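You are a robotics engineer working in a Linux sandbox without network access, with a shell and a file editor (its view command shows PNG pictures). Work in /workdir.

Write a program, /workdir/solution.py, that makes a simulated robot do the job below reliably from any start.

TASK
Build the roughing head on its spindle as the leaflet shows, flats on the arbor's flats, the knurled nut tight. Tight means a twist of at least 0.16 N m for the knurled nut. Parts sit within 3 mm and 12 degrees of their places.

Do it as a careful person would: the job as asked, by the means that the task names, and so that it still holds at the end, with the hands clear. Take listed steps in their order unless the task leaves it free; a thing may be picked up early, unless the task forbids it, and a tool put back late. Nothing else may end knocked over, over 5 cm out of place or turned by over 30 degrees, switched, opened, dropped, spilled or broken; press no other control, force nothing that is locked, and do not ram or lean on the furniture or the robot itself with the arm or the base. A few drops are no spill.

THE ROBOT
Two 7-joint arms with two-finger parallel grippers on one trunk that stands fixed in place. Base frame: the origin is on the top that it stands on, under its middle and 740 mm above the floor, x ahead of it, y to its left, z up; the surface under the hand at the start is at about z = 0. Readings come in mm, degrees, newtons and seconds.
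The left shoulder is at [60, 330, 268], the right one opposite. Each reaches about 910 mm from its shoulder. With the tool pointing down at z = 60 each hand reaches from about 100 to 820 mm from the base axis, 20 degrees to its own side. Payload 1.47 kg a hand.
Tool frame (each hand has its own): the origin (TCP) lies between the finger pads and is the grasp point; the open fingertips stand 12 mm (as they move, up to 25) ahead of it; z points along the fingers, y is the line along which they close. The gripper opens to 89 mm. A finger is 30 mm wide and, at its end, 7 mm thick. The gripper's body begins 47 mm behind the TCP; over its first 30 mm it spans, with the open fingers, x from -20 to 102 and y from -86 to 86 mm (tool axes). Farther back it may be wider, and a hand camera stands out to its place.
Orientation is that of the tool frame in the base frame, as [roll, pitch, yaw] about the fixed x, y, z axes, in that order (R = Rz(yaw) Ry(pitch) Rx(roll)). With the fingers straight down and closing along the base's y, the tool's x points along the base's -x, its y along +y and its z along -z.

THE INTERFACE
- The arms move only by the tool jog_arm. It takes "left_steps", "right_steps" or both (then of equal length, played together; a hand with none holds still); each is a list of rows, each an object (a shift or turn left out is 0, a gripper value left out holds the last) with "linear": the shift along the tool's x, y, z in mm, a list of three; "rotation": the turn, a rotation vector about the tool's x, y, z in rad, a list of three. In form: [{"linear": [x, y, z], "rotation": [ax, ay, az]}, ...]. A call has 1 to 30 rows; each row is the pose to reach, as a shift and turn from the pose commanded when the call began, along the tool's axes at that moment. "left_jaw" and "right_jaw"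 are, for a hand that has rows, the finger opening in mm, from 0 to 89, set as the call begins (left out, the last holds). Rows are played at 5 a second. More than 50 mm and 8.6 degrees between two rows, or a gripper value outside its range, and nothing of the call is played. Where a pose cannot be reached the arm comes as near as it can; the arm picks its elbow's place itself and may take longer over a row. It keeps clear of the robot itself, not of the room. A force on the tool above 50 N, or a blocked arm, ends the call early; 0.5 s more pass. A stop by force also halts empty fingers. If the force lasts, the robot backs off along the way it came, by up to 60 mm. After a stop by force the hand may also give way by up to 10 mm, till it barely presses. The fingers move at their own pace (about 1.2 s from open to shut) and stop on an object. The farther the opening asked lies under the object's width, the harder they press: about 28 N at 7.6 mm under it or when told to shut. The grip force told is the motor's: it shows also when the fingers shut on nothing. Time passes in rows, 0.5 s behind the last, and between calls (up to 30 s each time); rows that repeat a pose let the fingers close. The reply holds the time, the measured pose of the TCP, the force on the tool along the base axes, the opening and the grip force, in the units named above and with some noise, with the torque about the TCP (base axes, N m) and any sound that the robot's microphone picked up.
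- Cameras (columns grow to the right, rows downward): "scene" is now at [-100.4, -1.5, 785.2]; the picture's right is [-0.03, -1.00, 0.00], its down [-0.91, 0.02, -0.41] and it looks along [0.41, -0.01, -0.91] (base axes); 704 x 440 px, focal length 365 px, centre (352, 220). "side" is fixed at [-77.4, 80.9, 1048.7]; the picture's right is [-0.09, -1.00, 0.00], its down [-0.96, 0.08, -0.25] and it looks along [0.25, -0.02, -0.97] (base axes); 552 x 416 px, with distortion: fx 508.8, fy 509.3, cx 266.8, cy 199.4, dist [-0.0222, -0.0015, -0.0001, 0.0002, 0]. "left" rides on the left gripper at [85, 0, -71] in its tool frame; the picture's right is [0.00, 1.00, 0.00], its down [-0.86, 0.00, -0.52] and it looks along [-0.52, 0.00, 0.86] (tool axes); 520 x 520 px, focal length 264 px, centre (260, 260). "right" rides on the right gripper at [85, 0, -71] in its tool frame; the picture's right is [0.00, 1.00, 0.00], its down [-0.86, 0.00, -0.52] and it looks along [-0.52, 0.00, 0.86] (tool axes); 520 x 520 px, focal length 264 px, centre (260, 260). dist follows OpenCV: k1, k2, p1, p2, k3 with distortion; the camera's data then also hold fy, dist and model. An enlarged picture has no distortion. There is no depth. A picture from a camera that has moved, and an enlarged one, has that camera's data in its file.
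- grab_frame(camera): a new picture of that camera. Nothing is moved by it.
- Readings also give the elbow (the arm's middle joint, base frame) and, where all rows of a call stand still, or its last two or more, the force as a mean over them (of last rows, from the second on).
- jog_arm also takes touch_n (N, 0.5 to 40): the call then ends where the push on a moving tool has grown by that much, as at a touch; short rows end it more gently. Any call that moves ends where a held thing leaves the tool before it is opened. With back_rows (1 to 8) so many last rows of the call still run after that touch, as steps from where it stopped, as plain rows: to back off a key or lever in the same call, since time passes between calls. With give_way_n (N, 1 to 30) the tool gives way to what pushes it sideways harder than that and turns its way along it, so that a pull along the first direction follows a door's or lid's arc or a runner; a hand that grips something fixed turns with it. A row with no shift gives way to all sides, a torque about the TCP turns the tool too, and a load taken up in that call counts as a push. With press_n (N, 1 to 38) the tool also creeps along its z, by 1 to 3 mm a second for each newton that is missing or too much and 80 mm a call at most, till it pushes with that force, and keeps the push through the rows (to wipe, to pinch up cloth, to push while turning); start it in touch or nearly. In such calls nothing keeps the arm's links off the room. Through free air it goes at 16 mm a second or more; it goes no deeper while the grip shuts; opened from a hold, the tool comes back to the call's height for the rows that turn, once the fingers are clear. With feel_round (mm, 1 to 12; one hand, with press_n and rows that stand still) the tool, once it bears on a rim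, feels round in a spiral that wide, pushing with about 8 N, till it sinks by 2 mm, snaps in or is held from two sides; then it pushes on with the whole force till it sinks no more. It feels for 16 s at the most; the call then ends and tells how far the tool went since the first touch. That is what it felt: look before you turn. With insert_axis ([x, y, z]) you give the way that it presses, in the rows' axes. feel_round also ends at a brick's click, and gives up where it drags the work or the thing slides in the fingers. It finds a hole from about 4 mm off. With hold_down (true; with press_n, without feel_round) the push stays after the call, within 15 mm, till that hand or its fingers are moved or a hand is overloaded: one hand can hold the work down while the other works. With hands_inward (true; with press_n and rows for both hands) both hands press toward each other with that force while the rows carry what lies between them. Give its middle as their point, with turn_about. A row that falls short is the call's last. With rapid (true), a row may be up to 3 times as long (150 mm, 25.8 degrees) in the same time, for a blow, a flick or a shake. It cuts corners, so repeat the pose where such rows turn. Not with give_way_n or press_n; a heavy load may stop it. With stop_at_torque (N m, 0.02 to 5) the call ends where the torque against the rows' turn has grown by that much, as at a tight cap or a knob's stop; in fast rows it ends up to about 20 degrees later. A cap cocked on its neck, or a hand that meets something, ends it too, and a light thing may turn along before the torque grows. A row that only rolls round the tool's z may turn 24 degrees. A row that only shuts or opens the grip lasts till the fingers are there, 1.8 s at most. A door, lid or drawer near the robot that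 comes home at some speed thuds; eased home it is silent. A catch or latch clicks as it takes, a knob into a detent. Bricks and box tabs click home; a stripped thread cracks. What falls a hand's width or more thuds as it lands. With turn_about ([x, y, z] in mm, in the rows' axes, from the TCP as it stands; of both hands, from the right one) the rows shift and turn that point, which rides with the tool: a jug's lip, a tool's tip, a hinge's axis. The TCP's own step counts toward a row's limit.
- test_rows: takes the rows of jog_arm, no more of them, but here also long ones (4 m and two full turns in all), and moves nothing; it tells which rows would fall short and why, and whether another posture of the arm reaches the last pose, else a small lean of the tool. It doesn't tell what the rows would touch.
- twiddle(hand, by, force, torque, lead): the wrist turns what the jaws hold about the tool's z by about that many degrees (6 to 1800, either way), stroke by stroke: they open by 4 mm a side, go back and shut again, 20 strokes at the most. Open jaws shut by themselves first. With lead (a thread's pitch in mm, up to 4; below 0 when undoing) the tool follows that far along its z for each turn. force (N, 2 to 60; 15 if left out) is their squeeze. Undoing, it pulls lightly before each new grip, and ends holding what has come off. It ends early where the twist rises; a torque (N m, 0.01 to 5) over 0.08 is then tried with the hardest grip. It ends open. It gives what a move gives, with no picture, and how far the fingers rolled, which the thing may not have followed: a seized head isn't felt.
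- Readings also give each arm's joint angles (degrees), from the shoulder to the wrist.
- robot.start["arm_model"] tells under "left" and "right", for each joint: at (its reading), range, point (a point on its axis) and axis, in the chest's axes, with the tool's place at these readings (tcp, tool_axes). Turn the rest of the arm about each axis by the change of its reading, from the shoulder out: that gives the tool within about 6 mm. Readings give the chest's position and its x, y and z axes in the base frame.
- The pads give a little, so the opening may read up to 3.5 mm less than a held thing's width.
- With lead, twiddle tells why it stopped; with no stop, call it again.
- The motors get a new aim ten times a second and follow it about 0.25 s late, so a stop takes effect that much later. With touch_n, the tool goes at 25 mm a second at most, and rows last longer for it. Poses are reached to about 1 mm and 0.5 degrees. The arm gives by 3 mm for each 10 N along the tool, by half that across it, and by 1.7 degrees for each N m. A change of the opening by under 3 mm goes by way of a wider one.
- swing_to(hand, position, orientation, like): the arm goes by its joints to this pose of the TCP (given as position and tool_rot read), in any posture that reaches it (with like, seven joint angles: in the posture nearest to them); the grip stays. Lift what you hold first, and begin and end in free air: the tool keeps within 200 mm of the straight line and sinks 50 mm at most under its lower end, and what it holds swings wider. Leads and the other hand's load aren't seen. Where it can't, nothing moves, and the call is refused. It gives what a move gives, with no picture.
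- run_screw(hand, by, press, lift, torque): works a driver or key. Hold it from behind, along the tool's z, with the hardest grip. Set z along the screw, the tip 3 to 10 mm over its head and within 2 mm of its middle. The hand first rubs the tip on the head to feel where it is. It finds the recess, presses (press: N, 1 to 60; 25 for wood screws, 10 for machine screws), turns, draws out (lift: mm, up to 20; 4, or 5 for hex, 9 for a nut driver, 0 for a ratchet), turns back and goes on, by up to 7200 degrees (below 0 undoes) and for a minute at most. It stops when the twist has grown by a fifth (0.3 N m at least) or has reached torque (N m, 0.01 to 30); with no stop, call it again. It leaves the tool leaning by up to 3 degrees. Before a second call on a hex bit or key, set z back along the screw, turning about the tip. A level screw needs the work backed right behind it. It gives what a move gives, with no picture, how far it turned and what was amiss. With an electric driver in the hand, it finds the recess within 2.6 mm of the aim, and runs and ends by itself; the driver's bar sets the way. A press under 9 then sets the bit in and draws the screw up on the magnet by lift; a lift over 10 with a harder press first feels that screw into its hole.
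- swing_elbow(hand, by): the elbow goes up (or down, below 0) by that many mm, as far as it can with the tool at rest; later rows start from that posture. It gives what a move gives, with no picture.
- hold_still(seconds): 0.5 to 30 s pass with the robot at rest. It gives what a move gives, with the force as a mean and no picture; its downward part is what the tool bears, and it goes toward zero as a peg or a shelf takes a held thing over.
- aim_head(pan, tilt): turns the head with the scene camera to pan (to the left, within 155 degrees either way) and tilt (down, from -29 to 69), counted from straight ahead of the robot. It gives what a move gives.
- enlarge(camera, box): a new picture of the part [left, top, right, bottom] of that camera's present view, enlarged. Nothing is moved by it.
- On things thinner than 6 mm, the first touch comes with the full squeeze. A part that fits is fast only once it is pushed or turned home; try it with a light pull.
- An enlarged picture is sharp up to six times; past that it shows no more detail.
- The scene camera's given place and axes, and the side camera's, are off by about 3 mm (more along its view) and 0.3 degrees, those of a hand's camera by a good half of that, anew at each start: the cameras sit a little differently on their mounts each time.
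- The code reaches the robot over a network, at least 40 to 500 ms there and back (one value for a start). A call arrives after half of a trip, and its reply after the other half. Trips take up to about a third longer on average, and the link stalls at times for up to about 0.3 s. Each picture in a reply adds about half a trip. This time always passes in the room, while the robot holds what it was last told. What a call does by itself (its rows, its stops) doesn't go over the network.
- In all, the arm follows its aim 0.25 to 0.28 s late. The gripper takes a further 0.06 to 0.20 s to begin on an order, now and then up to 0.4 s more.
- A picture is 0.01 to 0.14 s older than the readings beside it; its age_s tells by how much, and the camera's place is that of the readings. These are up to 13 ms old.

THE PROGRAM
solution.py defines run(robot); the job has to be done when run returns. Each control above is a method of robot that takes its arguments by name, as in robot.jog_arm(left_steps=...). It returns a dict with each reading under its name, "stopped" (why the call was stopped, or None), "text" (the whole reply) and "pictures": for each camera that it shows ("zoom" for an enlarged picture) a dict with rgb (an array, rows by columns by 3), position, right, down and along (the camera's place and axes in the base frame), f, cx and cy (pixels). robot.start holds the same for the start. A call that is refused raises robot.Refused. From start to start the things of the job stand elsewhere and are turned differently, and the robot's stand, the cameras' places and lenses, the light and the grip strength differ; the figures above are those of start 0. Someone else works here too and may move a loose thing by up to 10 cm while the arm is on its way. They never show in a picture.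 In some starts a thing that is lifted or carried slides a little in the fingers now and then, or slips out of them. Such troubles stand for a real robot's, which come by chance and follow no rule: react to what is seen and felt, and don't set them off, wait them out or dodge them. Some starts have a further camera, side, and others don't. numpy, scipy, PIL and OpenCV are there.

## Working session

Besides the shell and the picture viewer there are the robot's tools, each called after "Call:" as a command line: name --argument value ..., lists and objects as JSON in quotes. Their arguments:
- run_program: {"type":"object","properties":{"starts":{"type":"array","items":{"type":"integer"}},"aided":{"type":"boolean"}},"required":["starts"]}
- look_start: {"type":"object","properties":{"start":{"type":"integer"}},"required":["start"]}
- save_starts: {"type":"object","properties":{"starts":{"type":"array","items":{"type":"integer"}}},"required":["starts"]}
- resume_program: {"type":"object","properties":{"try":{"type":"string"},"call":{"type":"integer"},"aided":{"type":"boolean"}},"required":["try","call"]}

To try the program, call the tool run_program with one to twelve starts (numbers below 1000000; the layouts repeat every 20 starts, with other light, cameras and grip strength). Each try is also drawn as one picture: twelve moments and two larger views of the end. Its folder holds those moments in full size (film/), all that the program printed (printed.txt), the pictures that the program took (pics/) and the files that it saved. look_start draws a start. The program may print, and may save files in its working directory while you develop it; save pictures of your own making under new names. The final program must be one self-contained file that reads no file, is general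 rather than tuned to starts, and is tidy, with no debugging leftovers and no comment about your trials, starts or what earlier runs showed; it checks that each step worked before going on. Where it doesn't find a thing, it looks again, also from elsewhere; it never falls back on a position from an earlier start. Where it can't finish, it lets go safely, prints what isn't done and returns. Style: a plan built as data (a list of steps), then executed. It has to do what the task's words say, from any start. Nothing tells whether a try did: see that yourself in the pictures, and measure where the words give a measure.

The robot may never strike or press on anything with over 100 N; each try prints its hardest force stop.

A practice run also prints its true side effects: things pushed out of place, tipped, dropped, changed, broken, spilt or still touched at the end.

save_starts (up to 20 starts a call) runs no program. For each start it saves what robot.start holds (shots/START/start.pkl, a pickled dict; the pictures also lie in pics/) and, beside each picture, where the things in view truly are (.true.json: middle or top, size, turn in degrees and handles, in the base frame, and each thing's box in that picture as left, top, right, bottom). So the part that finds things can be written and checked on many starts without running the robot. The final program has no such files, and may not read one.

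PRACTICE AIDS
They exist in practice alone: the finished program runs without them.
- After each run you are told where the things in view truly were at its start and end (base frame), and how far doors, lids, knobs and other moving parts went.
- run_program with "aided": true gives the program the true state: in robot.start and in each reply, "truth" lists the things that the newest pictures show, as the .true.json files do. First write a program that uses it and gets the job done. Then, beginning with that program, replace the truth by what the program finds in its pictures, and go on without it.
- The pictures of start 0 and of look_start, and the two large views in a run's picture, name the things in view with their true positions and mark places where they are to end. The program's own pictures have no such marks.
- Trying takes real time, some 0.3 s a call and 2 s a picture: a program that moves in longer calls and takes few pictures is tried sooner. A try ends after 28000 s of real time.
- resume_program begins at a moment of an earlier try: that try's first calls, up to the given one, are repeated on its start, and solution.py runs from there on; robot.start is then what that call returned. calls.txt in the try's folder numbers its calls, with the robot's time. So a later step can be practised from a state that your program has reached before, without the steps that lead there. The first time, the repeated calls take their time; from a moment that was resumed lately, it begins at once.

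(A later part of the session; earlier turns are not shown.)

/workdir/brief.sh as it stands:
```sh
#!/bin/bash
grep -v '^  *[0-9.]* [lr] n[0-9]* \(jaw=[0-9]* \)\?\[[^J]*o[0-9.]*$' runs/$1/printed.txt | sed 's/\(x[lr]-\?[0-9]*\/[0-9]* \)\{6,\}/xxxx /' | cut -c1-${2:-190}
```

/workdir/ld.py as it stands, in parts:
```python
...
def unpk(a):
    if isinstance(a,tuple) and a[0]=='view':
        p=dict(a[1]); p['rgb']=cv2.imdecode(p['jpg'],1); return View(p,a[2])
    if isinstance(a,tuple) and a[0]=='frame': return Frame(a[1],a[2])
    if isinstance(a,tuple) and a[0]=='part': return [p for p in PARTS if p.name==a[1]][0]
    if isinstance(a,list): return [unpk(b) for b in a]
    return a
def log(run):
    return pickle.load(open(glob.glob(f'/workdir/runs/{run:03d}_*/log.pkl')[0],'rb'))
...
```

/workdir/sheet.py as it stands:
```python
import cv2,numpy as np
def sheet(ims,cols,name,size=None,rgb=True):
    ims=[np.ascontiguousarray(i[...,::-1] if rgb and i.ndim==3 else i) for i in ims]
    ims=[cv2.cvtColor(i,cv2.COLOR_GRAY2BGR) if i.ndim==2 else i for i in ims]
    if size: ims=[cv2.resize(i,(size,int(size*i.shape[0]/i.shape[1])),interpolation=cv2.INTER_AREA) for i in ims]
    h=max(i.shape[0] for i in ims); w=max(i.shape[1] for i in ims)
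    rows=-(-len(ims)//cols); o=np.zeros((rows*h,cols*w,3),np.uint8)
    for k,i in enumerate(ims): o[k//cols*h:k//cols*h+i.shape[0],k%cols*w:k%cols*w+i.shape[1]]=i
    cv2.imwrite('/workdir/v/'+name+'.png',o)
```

```bash
cd /workdir; ./brief.sh 015_start1 | grep -n -i -B3 -A3 'setback\|press=8 feel' | head -70; for s in 2 3; do ./brief.sh 015_start$s | grep -i 'setback\|feel' | head -4; done
```

```text
22-   held [-1.59 -0.   14.63] was [-0.44  0.33 12.9 ] dyaw 2.5 tilt [ 0.05 -0.24]
23-  101.2 r n13 touch=5 [240.4 -147.4 140.9] tw-0 e[-0.4 0.9 4.3] F[0 0 0] T0.00 o43.9 STOP 13: TOUCH
24-  103.0 r n5 press=6 [240.9 -147.2 140.9] tw-0 e[0.5 0.2 0. ] F[-2 -1 4] T-0.05 o43.9
25:  109.4 r n3 press=8 feel_=3 [240.1 -149.8 93.6] tw0 e[-0.8 -2.6 -47.3] F[0 -1 0] T-0.02 o43.9 STOP 3: SANK went: [-0.9, -2.4, -47.2]
26-   HEIGHT#10 back flange 70.25 [70.25  0.76  0.45]
27-   grasp right yaw 23 lean 0 [ 336. -212.   13.]
28-   SIGHT#11 steel 1.06 [ 340. -212.] brass 0.00 [ 340. -212.] front 1.08 [ 238. -290.]
--
59-> grip front flange  
60-  210.9 l n7 touch=7 [236. -294. 30.2] tw30 e[-0.5 -0.5 4.6] F[0 0 0] T0.02 o56.1 left hand out of reach, approached as far as the arm can: row 7 (row 7: the arm would meet the other arm; sh
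61-  212.0 l n2 touch=7 [236.2 -293.8 30.3] tw30 e[-0.3 -0.3 4.7] F[0 -1 0] T-0.05 o56.1 left hand out of reach, approached as far as the arm can: row 2 (row 2: the arm would meet the other arm
62:Setback: the fingers didn't get down round the front flange
63-> recover
64-  213.8 l n3 jaw=68.1 [236.2 -293.8 30.3] tw30 e[0. 0. 0.] F[1 0 0] T0.02 o67.9
65-   grasp left yaw -74 lean 0 [ 236.51 -293.45   11.  ]
--
68-   FIT#31 front flange [ 236.63 -295.93   15.89] yaw 17.5 tilt [-1.16 -0.1 ] met 0.92 0.94 sup 1.48 
69-> grip front flange  
70-  225.6 l n7 touch=7 [235.4 -293.2 37.9] tw-0 e[-0.4 -0.2 12.3] JOINTS [-102.3, -47.4, 175.3, 79.6, 4.3, 53.2, -2.4] F[0 1 0] T-0.01 o55.9 left hand out of reach, approached as far as the ar
71:Setback: the fingers didn't get down round the front flange
72-> recover
73-  228.2 l n3 jaw=67.9 [235.8 -293. 36.9] tw-0 e[0.4 0.2 -1. ] F[-1 1 0] T-0.03 o68.0
74-xxxx    grasp left yaw -14 lean 8 [ 235.83 -293.03   11.  ]
--
108-  409.8 r n17 jaw=46 [239.1 -150.1 184.3] tw127 e[-0.5 -0.7 -0.7] F[0 0 0] T0.00 o45.9 right hand out of reach, approached as far as the arm can: row 5 (row 5: the arm would meet the robot's
109-  410.8 r n13 touch=7 [239.3 -149.3 185. ] tw127 e[-0.3 0.1 34.9] JOINTS [-34.5, -92.1, 53.4, 153.5, 57.3, 106.8, 175.3] F[0 0 1] T-0.02 o45.9 right hand out of reach, approached as far as t
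110-  411.7 r n13 [239.3 -149.3 185. ] tw127 e[-0.3 0.1 34.9] JOINTS [-34.5, -92.1, 53.4, 153.5, 57.3, 106.8, 175.3] F[0 0 0] T0.01 o45.9 right hand out of reach, approached as far as the arm ca
111:Setback: the right hand didn't get to its place: the arm fell short
112-> recover
113-   HEIGHT#46 knurled nut 122.0 [122.     0.7    0.15]
114-  413.2 r n13 jaw=46 [239.3 -149.3 185. ] tw127 e[-0.3 0.1 0. ] F[-1 -1 0] T0.00 o45.9 right hand out of reach, approached as far as the arm can: row 1 (row 1: the arm would meet the robot's
115-  414.1 r n13 touch=7 [239.3 -149.3 185. ] tw127 e[-0.3 0.1 34.9] JOINTS [-34.5, -92.1, 53.4, 153.5, 57.3, 106.8, 175.3] F[1 0 0] T0.03 o45.9 right hand out of reach, approached as far as th
116-  415.1 r n13 [239.3 -149.3 185. ] tw127 e[-0.3 0.1 34.9] JOINTS [-34.5, -92.1, 53.4, 153.5, 57.3, 106.8, 175.3] F[0 0 0] T-0.02 o45.9 right hand out of reach, approached as far as the arm c
117:Setback: the right hand didn't get to its place: the arm fell short
118-> recover
119-   HEIGHT#47 knurled nut 122.0 [122.     0.7    0.16]
120-  416.6 r n13 jaw=46 [239.3 -149.3 185. ] tw127 e[-0.3 0.1 0. ] F[0 0 0] T0.02 o45.9 right hand out of reach, approached as far as the arm can: row 1 (row 1: the arm would meet the robot's b
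121-  417.6 r n13 touch=7 [239.3 -149.3 185. ] tw127 e[-0.3 0.1 34.9] JOINTS [-34.5, -92.1, 53.4, 153.5, 57.3, 106.8, 175.3] F[0 0 0] T-0.06 o45.9 right hand out of reach, approached as far as t
122-  418.6 r n13 [239.3 -149.3 185. ] tw127 e[-0.3 0.1 34.9] JOINTS [-34.5, -92.1, 53.4, 153.5, 57.3, 106.8, 175.3] F[-1 0 -1] T-0.01 o45.9 right hand out of reach, approached as far as the arm
123:Setback: the right hand didn't get to its place: the arm fell short
124-> recover
125-   HEIGHT#48 knurled nut 122.0 [122.     0.7    0.16]
126-  420.0 r n13 jaw=46 [239.3 -149.3 185. ] tw127 e[-0.3 0.1 0. ] F[1 0 0] T0.01 o45.9 right hand out of reach, approached as far as the arm can: row 1 (row 1: the arm would meet the robot's b
127-  421.0 r n13 touch=7 [239.3 -149.3 185. ] tw127 e[-0.3 0.1 34.9] JOINTS [-34.5, -92.1, 53.4, 153.5, 57.3, 106.8, 175.3] F[0 0 0] T0.02 o45.9 right hand out of reach, approached as far as th
128-  422.0 r n13 [239.3 -149.3 185. ] tw127 e[-0.3 0.1 34.9] JOINTS [-34.5, -92.1, 53.4, 153.5, 57.3, 106.8, 175.3] F[0 0 0] T0.00 o45.9 right hand out of reach, approached as far as the arm ca
129:Setback: the right hand didn't get to its place: the arm fell short
130-> recover
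131-   HEIGHT#49 knurled nut 122.0 [122.     0.7    0.15]
132-  423.5 r n13 jaw=46 [239.3 -149.3 185. ] tw127 e[-0.3 0.1 0. ] F[0 0 0] T-0.01 o45.9 right hand out of reach, approached as far as the arm can: row 1 (row 1: the arm would meet the robot's 
133-  424.4 r n13 touch=7 [239.3 -149.3 185. ] tw127 e[-0.3 0.1 34.9] JOINTS [-34.5, -92.1, 53.4, 153.5, 57.3, 106.8, 175.3] F[0 -1 0] T-0.05 o45.9 right hand out of reach, approached as far as 
134-  425.4 r n13 [239.3 -149.3 185. ] tw127 e[-0.3 0.1 34.9] JOINTS [-34.5, -92.1, 53.4, 153.5, 57.3, 106.8, 175.3] F[0 0 0] T0.01 o45.9 right hand out of reach, approached as far as the arm ca
135:Setback: the right hand didn't get to its place: the arm fell short
136-> recover
137-   HEIGHT#50 knurled nut 122.0 [122.     0.7    0.15]
138-  426.9 r n13 jaw=46 [239.3 -149.3 185. ] tw127 e[-0.3 0.1 0. ] F[1 0 0] T0.00 o45.9 right hand out of reach, approached as far as the arm can: row 1 (row 1: the arm would meet the robot's b
139-  427.9 r n13 touch=7 [239.3 -149.3 185. ] tw127 e[-0.3 0.1 34.9] JOINTS [-34.5, -92.1, 53.4, 153.5, 57.3, 106.8, 175.3] F[0 0 1] T0.02 o45.9 right hand out of reach, approached as far as th
140-  428.9 r n13 [239.3 -149.3 185. ] tw127 e[-0.3 0.1 34.9] JOINTS [-34.5, -92.1, 53.4, 153.5, 57.3, 106.8, 175.3] F[-1 0 0] T0.00 o45.9 right hand out of reach, approached as far as the arm c
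141:Setback: the right hand didn't get to its place: the arm fell short
142-> recover
143-  429.9 r n24 [239.3 -149.3 185. ] tw127 e[-24.6 262.8 -212.6] JOINTS [-34.5, -92.1, 53.4, 153.5, 57.3, 106.8, 175.3] F[0 0 0] T-0.04 o45.9 right hand out of reach, approached as far as the 
144:Setback: the right hand didn't get to its place: the arm fell short
145-Not done: tighten the knurled nut; take the hands clear
146-cpu 44.750990513
  71.6 r n3 press=8 feel_=3 [289.1 -150.6 92.5] tw6 e[-1.5 0. -53.5] F[0 0 1] T-0.02 o43.4 STOP 3: SANK went: [-1.1, -0.3, -1.5]
  130.3 r n3 press=8 feel_=3 [289.6 -150.3 116.5] tw-10 e[-1.5 0.3 -26.9] F[1 -1 0] T0.04 o57.7 STOP 3: SANK went: [-1.3, -0.2, -0.6]
  190.6 r n3 press=8 feel_=3 [289.9 -150.4 152.6] tw70 e[-2.2 -0.6 -7.7] F[0 -1 1] T-0.01 o30.1 STOP 3: SANK went: [-2.0, -0.6, -7.8]
Setback: the right hand didn't get to its place: the arm fell short
  71.9 r n3 press=8 feel_=3 [289.3 -100.2 94.7] tw-7 e[-3.6 -2.3 -63.2] F[0 0 1] T0.01 o43.9 STOP 3: SANK went: [-3.6, -2.2, -63.3]
Setback: the fingers didn't get down round the steel wire wheel
  255.6 r n3 press=8 feel_=3 [289.5 -100.9 132.1] tw-30 e[-2.6 -1.5 -26.2] F[-1 1 2] T0.00 o35.9 STOP 3: SANK went: [-2.6, -1.4, -26.3]
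```

```bash
cd /workdir; for s in 1 2 3 4; do echo == $s; grep -A0 'SPINDLE#\|held \[\|touch=5\|press=\|HEIGHT' runs/015_start$s/printed.txt | sed 's/ F\[/ F[/; s/ T-\?0.[0-9]* o/ o/; s/tilt.*yaw//' | cut -c1-150 | head -27; done
```

```text
== 1
   SPINDLE#2 [ 240. -152.    0.] yaw 90.0 tilt [0. 0.] [ 239.62 -149.39   89.83    0.43    0.79    3.75    0.11    0.15    0.03] [0.93 0.94 0.92 0.95]
--
   held [-1.59 -0.   14.63] was [-0.44  0.33 12.9 ] dyaw 2.5 tilt [ 0.05 -0.24]
--
  101.2 r n13 touch=5 [240.4 -147.4 140.9] tw-0 e[-0.4 0.9 4.3] F[0 0 0] o43.9 STOP 13: TOUCH
  103.0 r n5 press=6 [240.9 -147.2 140.9] tw-0 e[0.5 0.2 0. ] F[-2 -1 4] o43.9
  109.4 r n3 press=8 feel_=3 [240.1 -149.8 93.6] tw0 e[-0.8 -2.6 -47.3] F[0 -1 0] o43.9 STOP 3: SANK went: [-0.9, -2.4, -47.2]
--
   HEIGHT#10 back flange 70.25 [70.25  0.76  0.45]
--
   held [ 0.79  0.04 10.35] was [ 0.23 -0.04  9.7 ] dyaw -0.4 tilt [ 0.52 -0.68]
--
  146.9 r n13 touch=5 [240.2 -150.7 134.9] tw58 e[0.3 -0.5 0.6] F[1 0 -1] o57.6
  150.4 r n14 press=8 [240.1 -150.3 103.9] tw58 e[-0.1 0.4 -31. ] F[1 -2 7] o57.6
--
   HEIGHT#20 steel wire wheel 80.75 [80.75  0.51  0.28]
--
   held [-0.39  0.07 10.19] was [-0.39  0.33  9.3 ] dyaw 0.3 tilt [ 0.74 -0.37]
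--
  180.3 r n13 touch=5 [239.7 -149.4 134.1] tw78 e[0.2 -0.2 -0.1] F[1 0 -1] o57.6
  183.1 r n10 press=8 [240.4 -149.3 116.4] tw78 e[0.7 0.1 -17.7] F[0 -5 8] o57.6
--
   HEIGHT#25 brass wire wheel 93.75 [93.75  0.56  0.24]
--
   held [-0.17 -0.02 15.89] was [ 0.53 -0.03 14.7 ] dyaw -4.9 tilt [-0.47 -0.33]
--
  292.1 r n13 touch=5 [239.6 -149.8 137.6] tw-61 e[-0.3 -0.2 -0.3] F[-1 -1 0] o35.7
== 2
   SPINDLE#2 [ 288. -152.    0.] yaw 90.0 tilt [0. 0.] [ 290.15 -150.49   90.04   -0.45    1.47    5.05    0.16    0.1    -0.05] [0.97 0.88 0.98 0.89]
--
   held [-1.06 -0.98 14.12] was [-0.32  0.11 13.2 ] dyaw 1.6 tilt [0.58 0.07]
--
  57.8 r n13 touch=5 [290.7 -150.3 157.1] tw5 e[-0.8 0.3 21. ] F[1 -1 0] o43.4 STOP 5: TOUCH
  59.4 r n5 press=6 [290.6 -150.6 146. ] tw5 e[-0.1 -0.3 -11.1] F[1 0 -1] o43.4
  71.6 r n3 press=8 feel_=3 [289.1 -150.6 92.5] tw6 e[-1.5 0. -53.5] F[0 0 1] o43.4 STOP 3: SANK went: [-1.1, -0.3, -1.5]
--
   HEIGHT#7 back flange 70.25 [70.25  0.76  0.48]
--
   held [-0.04 -0.96  9.11] was [-0.19  0.44  9.5 ] dyaw 1.2 tilt [-0.68 -0.16]
--
  93.7 r n14 touch=5 [289.9 -150.7 133.9] tw-88 e[0.4 0.5 0.8] F[0 0 -1] o58.4
  97.1 r n14 press=8 [289.9 -150. 103.5] tw-88 e[0. 0.7 -30.4] F[1 1 6] o58.4
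--
   HEIGHT#12 steel wire wheel 81.75 [81.75  0.63  0.26]
--
   held [-1.05 -0.93 10.45] was [-0.91  0.13 10.  ] dyaw -1.8 tilt [-0.12  0.13]
--
  119.7 r n13 touch=5 [291.5 -150.6 155.1] tw-10 e[-0. 0.2 20.7] F[0 0 -1] o57.7 STOP 4: TOUCH
  121.3 r n5 press=6 [291.1 -150.6 143.4] tw-10 e[-0.4 0. -11.7] F[0 0 0] o57.7
  130.3 r n3 press=8 feel_=3 [289.6 -150.3 116.5] tw-10 e[-1.5 0.3 -26.9] F[1 -1 0] o57.7 STOP 3: SANK went: [-1.3, -0.2, -0.6]
--
   HEIGHT#17 brass wire wheel 96.0 [96.    0.61  0.28]
--
   held [-0.58 -1.08 15.24] was [ 0.43 -0.41 14.7 ] dyaw 0.1 tilt [-0.01 -0.46]
--
== 3
   SPINDLE#2 [ 288. -100.    0.] yaw 90.0 tilt [0. 0.] [290.37 -99.99  89.97   0.46   1.26   2.83   0.25  -0.07  -0.05] [0.93 0.9  0.94 0.9 ]
--
   held [-1.53  0.12 15.04] was [-0.09  0.29 14.5 ] dyaw 3.0 tilt [-0.01 -0.38]
--
  61.2 r n13 touch=5 [292.5 -98.1 157.9] tw-7 e[0.9 0.9 20.9] F[0 0 1] o43.9 STOP 5: TOUCH
  62.9 r n5 press=6 [292.9 -97.9 157.9] tw-7 e[0.4 0.2 0. ] F[0 0 6] o43.9
  71.9 r n3 press=8 feel_=3 [289.3 -100.2 94.7] tw-7 e[-3.6 -2.3 -63.2] F[0 0 1] o43.9 STOP 3: SANK went: [-3.6, -2.2, -63.3]
--
   HEIGHT#7 back flange 70.0 [70.    0.75  0.46]
--
   held [-0.54  0.23  9.18] was [ 0.06 -0.09  9.3 ] dyaw 0.1 tilt [ 0.64 -0.17]
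--
  148.8 r n13 touch=5 [290.1 -99.5 132.9] tw86 e[0.2 0.3 -0.3] F[0 -1 -2] o58.1
  152.2 r n14 press=8 [289.9 -99.7 103.2] tw86 e[-0.2 -0.2 -29.7] F[-2 -1 6] o58.1
--
   HEIGHT#18 steel wire wheel 81.5 [81.5   0.52  0.24]
--
   held [-1.25  0.07  9.45] was [-0.14 -0.06  9.2 ] dyaw -1.3 tilt [-0.38 -0.43]
--
  183.0 r n13 touch=5 [290.5 -99.3 134.3] tw47 e[0.2 -0.6 0.9] F[-1 -3 0] o57.7
  185.7 r n10 press=8 [290.2 -99.5 117.4] tw47 e[-0.3 -0.2 -16.9] F[0 -4 0] o57.7
--
   HEIGHT#23 brass wire wheel 93.75 [93.75  0.65  0.18]
--
   held [-1.2   0.09 15.18] was [ 0.37  0.1  14.6 ] dyaw 5.2 tilt [ 0.6 -0.6]
--
  249.1 r n13 touch=5 [292.1 -99.4 158.4] tw-31 e[0.7 0.4 21.2] F[0 0 0] o35.9 STOP 4: TOUCH
== 4
   SPINDLE#2 [ 244. -100.    0.] yaw 90.0 tilt [0. 0.] [ 240.2  -100.46   90.1    -0.24    1.73    2.07    0.17    0.03   -0.02] [0.96 0.95 0.97 0.96]
--
   held [-0.61 -0.43 14.54] was [-0.15  0.08 14.5 ] dyaw 0.7 tilt [ 0.44 -0.32]
--
  130.8 r n13 touch=5 [240.1 -100.7 136.9] tw1 e[-0.8 -0.3 0.4] F[-1 0 -1] o43.8
  134.9 r n17 press=8 [240. -100.4 95.2] tw1 e[-0.1 0.3 -41.7] F[-3 -1 6] o43.8
--
   HEIGHT#15 back flange 70.25 [70.25  0.78  0.41]
--
   held [ 0.36 -0.27  8.64] was [ 0.11 -0.11  9.5 ] dyaw 0.5 tilt [-0.19  0.19]
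--
  207.8 r n14 touch=5 [240. -100.4 132.4] tw-66 e[0.2 0.2 -0.2] F[-1 4 2] o57.5
  211.2 r n14 press=8 [239.9 -100.4 104.8] tw-66 e[-0.1 0. -27.6] F[0 6 1] o57.5
  212.9 r n5 press=8 [240.1 -100.3 103.3] tw-66 e[0.2 0.1 -1.5] F[-3 2 7] o57.5
--
   HEIGHT#23 steel wire wheel 80.75 [80.75  0.62  0.29]
--
   held [ 0.44 -0.29  8.65] was [0.22 0.29 9.6 ] dyaw -0.7 tilt [ 0.42 -0.14]
--
  240.7 r n14 touch=5 [240.7 -100.2 133.5] tw78 e[-0.1 0.4 0.8] F[0 0 -1] o57.9
  243.3 r n10 press=8 [240.7 -99.9 116.7] tw78 e[0. 0.3 -16.8] F[-2 -2 6] o57.9
--
   HEIGHT#28 brass wire wheel 94.25 [94.25  0.63  0.17]
--
   held [ 0.92 -0.43 14.17] was [ 0.6  -0.31 14.9 ] dyaw 1.9 tilt [-0.02 -0.35]
--
  273.1 r n14 touch=5 [239.5 -101.1 136.9] tw-24 e[-0.1 0.2 0.7] F[-2 2 0] o35.9
```

```bash
cd /workdir; grep -n -A42 'put_on front' runs/015_start1/printed.txt | cut -c1-260 | head -48; grep -B6 -A8 'left hand didn' runs/015_start4/printed.txt | cut -c1-330; grep -B8 -A3 "didn't get down" runs/015_start3/printed.txt | cut -c1-250
```

```text
  137.0 r n3 jaw=60 [240. -100.5 95.2] tw1 e[0. -0.1 0. ] F[0 1 0] T0.02 o59.8
  138.4 r n3 [241.1 -101.4 183.1] tw1 e[1.1 0.1 -1.9] F[0 0 0] T0.00 o59.8
   HEIGHT#15 back flange 70.25 [70.25  0.78  0.41]
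  144.4 r n17 [214. -512.2 501.2] tw-0 e[-0.5 1.6 1.2] F[0 0 -1] T-0.02 o59.8
xl0/0 xl10/0 xl30/8 xl40/8 xl20/0 xl30/0 xl40/0 xl20/8 xl40/14 xl50/14 xl50/8    grasp left yaw -41 lean 0 [  54. -114.   13.]
  151.5 l n22 jaw=78 [48.4 -111.4 183.8] tw51 e[-5.6 2.6 -1.2] F[0 0 0] T-0.03 o77.6
Setback: the left hand didn't get to its place: the arm fell short
> recover
xl0/0 xl10/0 xl30/8 xl40/8 xl20/0 xl30/0 xl40/0 xl20/8 xl40/14 xl50/14 xl50/8    grasp left yaw -41 lean 0 [  54. -114.   13.]
  156.1 l n1 jaw=78 [54.5 -113.7 185.9] tw50 e[0.5 0.3 0.9] F[0 -1 0] T0.01 o77.6
   SIGHT#16 steel 1.06 [  54. -116.] brass 0.00 [  58. -114.] front 0.00 [  58. -112.]
   SIGHT#17 knurl 0.09 [190. -82.]
  158.4 l n3 [55.1 -116.5 73. ] tw50 e[1.1 -0.5 0.5] F[1 0 0] T0.00 o77.6
   FIT#18 steel wire wheel [  52.02 -114.46   13.73] yaw 166.7 tilt [ 0.24 -0.03] met 0.92 0.88 sup 1.47 
> grip steel wire wheel  
xl70/8 xl80/8 xl100/8 xl90/8 xl60/14 xl70/14 xl110/8 xl80/14 xl90/14 xl60/8 xl100/14 xl110/14 xl60/20 xl70/20    grasp left yaw 1 lean 20 [ 180. -312.   13.]
  87.5 l n23 jaw=78 [238.9 -311.4 186.5] tw75 e[-1.1 -0. 1.5] F[0 0 1] T0.02 o78.1
   SIGHT#8 steel 0.96 [ 188. -318.] brass 0.06 [ 300. -286.] front 1.02 [ 226. -196.]
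   SIGHT#9 knurl 0.20 [ 210. -292.]
  89.2 l n3 [211.5 -318. 76.2] tw78 e[3. -0.2 -0.1] F[0 0 0] T0.01 o78.1
   FIT#10 steel wire wheel [ 184.38 -317.92   13.84] yaw 164.9 tilt [0.19 0.18] met 1.00 0.75 sup 1.58 
> grip steel wire wheel  
  93.4 l n8 touch=7 [191.6 -318.3 38.1] tw80 e[6. -0.4 11.8] JOINTS [-98.8, -57.2, 164.7, 63.5, 34.0, 70.2, 58.5] F[0 0 0] T0.01 o78.1 left hand out of reach, approached as far as the arm can: row 7 (row 7: the arm would meet the other arm; short by 
Setback: the fingers didn't get down round the steel wire wheel
> recover
  95.0 l n3 jaw=89 [191.7 -318.3 38.1] tw79 e[0.1 0. 0. ] F[0 1 0] T0.03 o88.6
  96.6 l n4 [246.1 -316.2 185.5] tw74 e[1.5 1.4 0.5] F[0 0 1] T-0.02 o88.6
```

```bash
cd /workdir; python - <<'E'
from ld import *
L=pickle.load(open('runs/015_start4/log.pkl','rb'))
ims=[v.rgb for v in unpk(L[1][1])[0]]+[v.rgb for v in unpk(L[36][1])[0]]
sheet(ims,3,'a',600)
E
```

```text
(no output)
```

View /workdir/v/a.png

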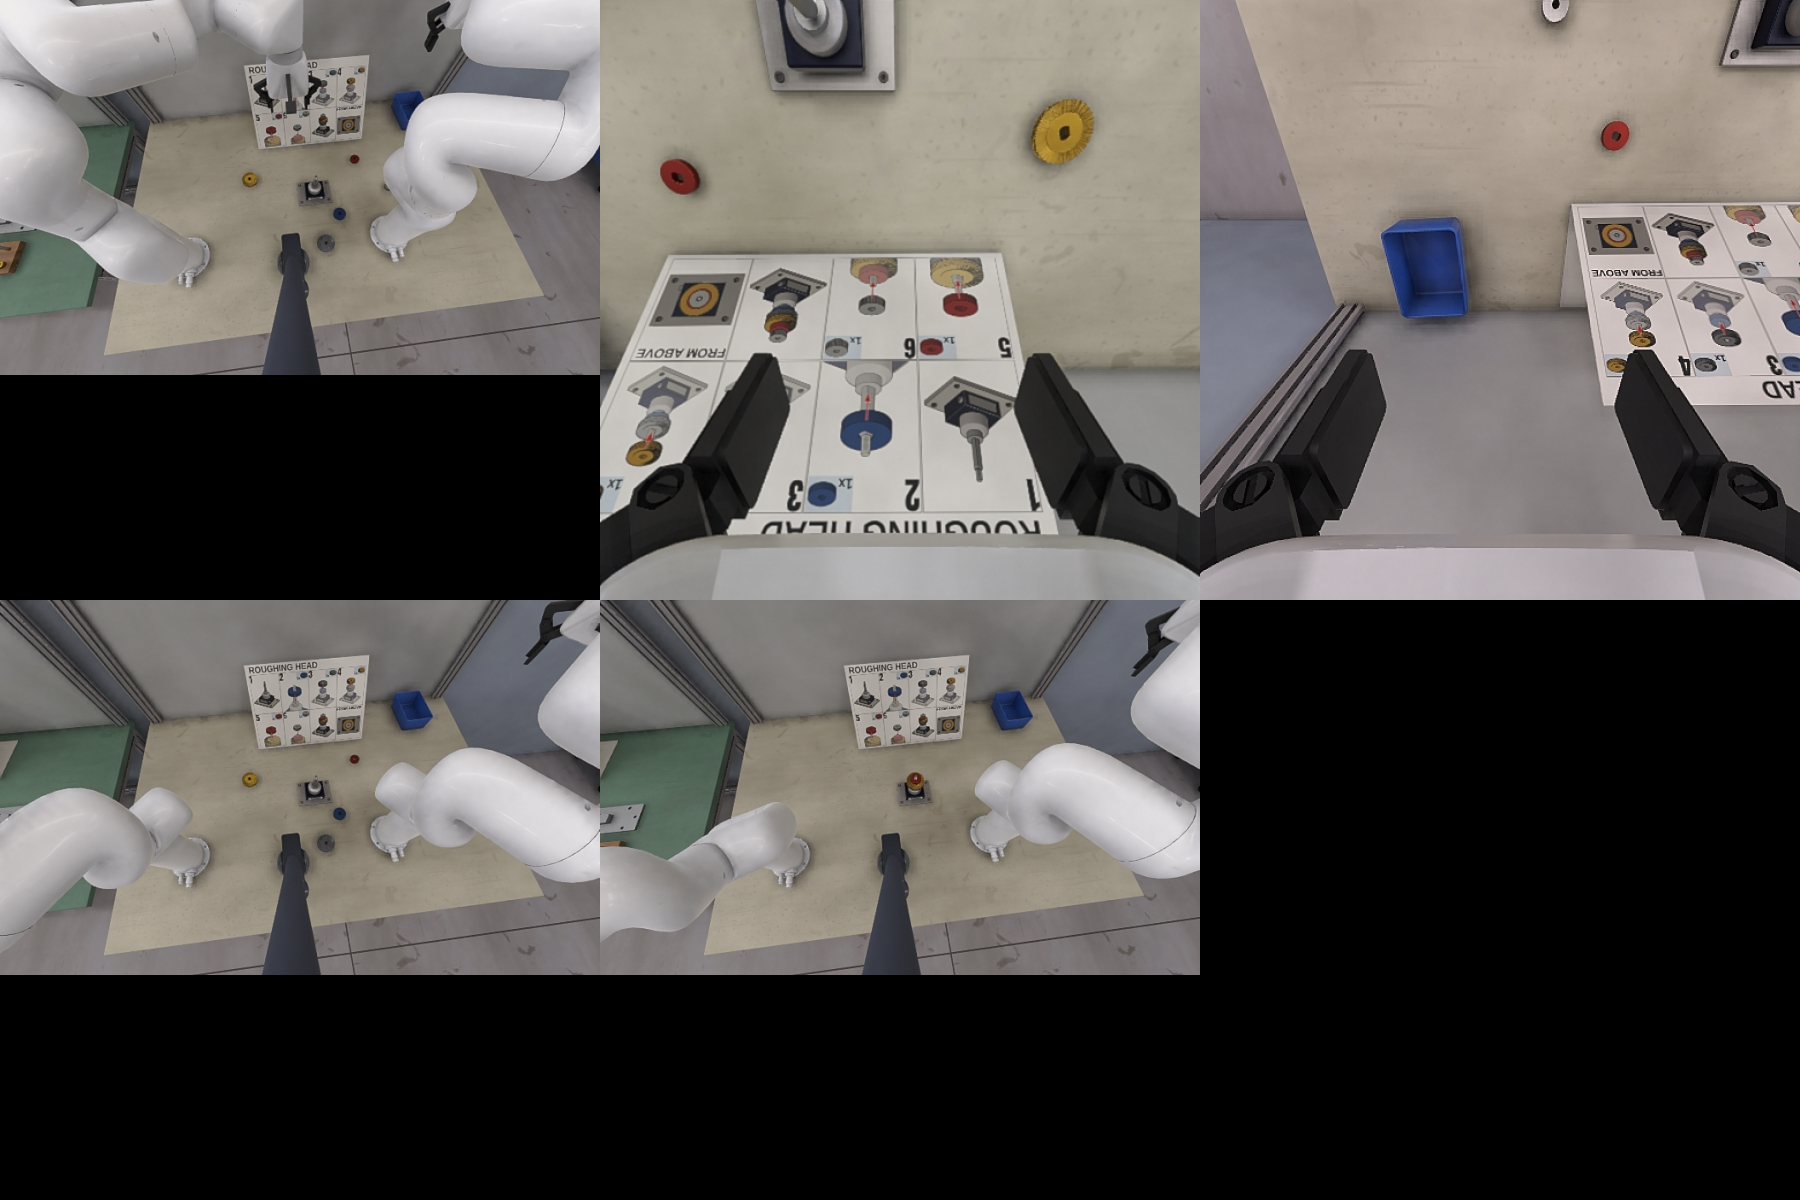

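```bash
cd /workdir; grep -A32 "didn't get down" runs/015_start3/printed.txt | sed 's/\(x[lr]-\?[0-9]*\/[0-9]* \)\{12,\}/xxxx /' | cut -c1-200 | grep -v 'n1 \|SIGHT'; echo; grep -B1 -A12 'grasp left yaw -14 lean 8' runs/015_start1/printed.txt | cut -c1-400| grep -v 'n1 \|SIGHT'; grep 'grasp ' runs/015_start1/printed.txt | cut -c1-300; cat kin.py | head -50
```

```text
Setback: the fingers didn't get down round the steel wire wheel
> recover
  95.0 l n3 jaw=89 [191.7 -318.3 38.1] tw79 e[0.1 0. 0. ] F[0 1 0] T0.03 o88.6
  96.6 l n4 [246.1 -316.2 185.5] tw74 e[1.5 1.4 0.5] F[0 0 1] T-0.02 o88.6
xl110/8 xl110/14 xl50/14 xl50/20 xl50/8 xl70/8 xl120/14 xl80/8 xl110/20   104.7 l n23 [211.7 509.9 501.3] tw0 e[-2.5 -4. 1.3] F[0 0 1] T-0.02 o88.6
   grasp right yaw 26 lean 26 [ 183.28 -317.92   13.  ]
  108.1 r n13 jaw=78 [255.4 -282.9 184.1] tw12 e[-0.2 0.4 -0.9] F[0 1 1] T0.01 o77.6
  109.7 r n3 [209.4 -304.5 77.7] tw16 e[-0.7 1.5 0.8] F[0 0 0] T0.01 o77.6
   FIT#13 steel wire wheel [ 183.83 -316.73   13.87] yaw 165.5 tilt [-0.22  0.36] met 0.90 0.78 sup 1.51 
> grip steel wire wheel  
  113.6 r n8 touch=7 [185.3 -316.3 26.5] tw19 e[-0.2 -0.4 -0.4] F[0 1 2] T-0.02 o77.6
  115.5 r n3 jaw=46 [185.3 -316.4 26.6] tw19 e[0. -0.1 0.1] F[0 0 0] T-0.01 o58.0
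  117.1 r n5 [253.6 -284.5 184.5] tw12 e[-0.2 0.1 -0.5] F[0 0 1] T0.01 o58.0
> set_down
  120.6 r n11 [238.1 120.3 185. ] tw0 e[3.4 0.5 0. ] F[0 0 0] T0.02 o58.0
  122.1 r n4 [204.9 48.8 52.3] tw-0 e[-1.8 -0.9 0.7] F[0 0 -1] T0.01 o58.0
  124.5 r n9 touch=4 [206.5 50.2 26.6] tw-0 e[-0.2 0.5 1. ] F[-1 0 1] T-0.02 o58.0
  126.2 r n3 jaw=74 [206.6 50.2 26.6] tw-0 e[0.1 0. 0. ] F[1 0 0] T0.02 o74.1
  127.8 r n5 [234.5 121.1 185.4] tw-0 e[-0.2 1.5 0.4] F[0 0 0] T-0.01 o74.1
   grasp right yaw 69 lean 0 [205.18  47.82  13.  ]
  131.6 r n4 jaw=78 [205.8 45.8 184.9] tw0 e[0.6 -2. -0.1] F[0 0 -1] T-0.03 o78.1
  133.4 r n3 [206.7 48.2 72.4] tw0 e[-0.5 0.4 -0.1] F[0 0 0] T0.02 o78.1
   FIT#16 steel wire wheel [206.19  48.28  13.15] yaw 27.9 tilt [-0.2   0.55] met 0.98 0.78 sup 1.55 
> grip steel wire wheel  
  136.8 r n7 touch=7 [206.3 47.9 22.1] tw0 e[0.1 -0.3 -0.4] F[0 0 0] T0.03 o78.1
  138.6 r n3 jaw=46 [206.2 48.1 22.3] tw0 e[-0.1 0.2 0.2] F[-1 0 1] T0.01 o58.1
  140.3 r n4 [205.7 47.3 184.8] tw0 e[-0.1 -0.6 -0.2] F[0 0 -2] T-0.01 o58.1
  143.1 r n10 [291.6 -99.4 182.7] tw86 e[1.1 0.6 0.6] F[0 0 -1] T0.00 o58.1
   FIT#17 steel wire wheel [291.86 -99.42 173.7 ] yaw 90.2 tilt [-0.44  0.62] met 0.98 0.69 sup 1.50 

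  229.9 l n4 [236.2 -292.7 186.6] tw-0 e[0.8 0.9 1.6] F[0 0 1] T-0.01 o68.0
xl-30/0 xl-40/0 xl-50/0 xl-60/0 xl60/0 xl70/0 xl80/0 xl90/0 xl100/0 xl110/0 xl120/0 xl-130/0 xl130/0 xl-140/0 xl-70/0    grasp left yaw -14 lean 8 [ 235.83 -293.03   11.  ]
  238.4 l n10 jaw=56 [257.4 -299.6 184.4] tw58 e[-1.1 -0.8 -0.6] F[0 0 0] T0.00 o56.2
  240.6 l n3 [247.4 -294.9 76.9] tw59 e[1.5 0.2 -0.5] F[-1 0 0] T-0.02 o56.2
   FIT#34 front flange [ 239.82 -293.79   13.8 ] yaw 19.2 tilt [0.66 0.63] met 0.98 0.84 sup 1.58 
> grip front flange  
  244.1 l n7 touch=7 [237.5 -294. 27.7] tw60 e[-1.3 -0.4 0.3] F[0 0 0] T0.02 o56.2
  247.0 l n3 jaw=24 [239.4 -293. 27.5] tw60 e[-0.1 -0.2 0.1] F[-1 0 0] T-0.01 o35.6
  248.6 l n4 [260.2 -297.5 182.7] tw58 e[-0.5 1.5 -2.3] F[-1 0 -2] T-0.01 o35.6
> set_down
  251.7 l n7 [338.6 -21.8 187.1] tw0 e[-1. -1. 2.1] F[0 0 0] T-0.01 o35.6
   grasp right yaw 67 lean 26 [  88. -206.   11.]
   grasp right yaw 57 lean 0 [283.01  14.88  11.  ]
   grasp right yaw 23 lean 0 [ 336. -212.   13.]
   grasp right yaw -16 lean 0 [ 308. -266.   13.]
   grasp right yaw 52 lean 0 [177.01  24.88  13.  ]
xl0/0 xl-10/0 xl10/0 xl-20/0 xl20/0 xl-30/0    grasp left yaw -44 lean 0 [ 236. -292.   11.]
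   grasp left yaw -74 lean 0 [ 236.51 -293.45   11.  ]
xl-30/0 xl-40/0 xl-50/0 xl-60/0 xl60/0 xl70/0 xl80/0 xl90/0 xl100/0 xl110/0 xl120/0 xl-130/0 xl130/0 xl-140/0 xl-70/0    grasp left yaw -14 lean 8 [ 235.83 -293.03   11.  ]
   grasp right yaw 51 lean 0 [322.92  -2.62  11.  ]
   grasp right yaw 158 lean 0 [ 144. -126.   16.]
def rotm(axis,deg):
    a=np.radians(deg); x,y,z=axis; K=np.array([[0,-z,y],[z,0,-x],[-y,x,0]])
    return np.eye(3)+np.sin(a)*K+(1-np.cos(a))*K@K
class Kin:
    def __init__(s,start,h):
        m=start['arm_model'][h]; s.at=np.array(m['at']); s.lo,s.hi=np.array(m['range']).T
        o=np.array([0,0,268.]); s.pt=np.array(m['point'])+o; s.ax=np.array(m['axis']); s.ax/=np.linalg.norm(s.ax,axis=1)[:,None]
        s.tcp=np.array(m['tcp'])+o; s.R=np.array(m['tool_axes']).T
    def fk(s,q):
        R=np.eye(3); t=np.zeros(3); P=[]; A=[]
        for i in range(7):
            P.append(R@s.pt[i]+t); A.append(R@s.ax[i])
            Q=rotm(s.ax[i],q[i]-s.at[i]); t=t+R@(s.pt[i]-Q@s.pt[i]); R=R@Q
        return R@s.tcp+t,R@s.R,np.array(P),np.array(A)
    def ik(s,p,R,q,fixed=()):
        q=np.array(q,float); free=[i for i in range(7) if i not in fixed]
        for it in range(80):
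            p0,R0,P,A=s.fk(q); e=np.r_[p-p0,200*Rot.from_matrix(R@R0.T).as_rotvec()]
            if np.linalg.norm(e)<.2: return q
            J=np.vstack([np.cross(A,p0-P).T,200*A.T])[:,free]
            d=J.T@np.linalg.solve(J@J.T+25*np.eye(6),e); d*=min(1,.3/np.abs(d).max()); q[free]+=np.degrees(d)
        return None
```

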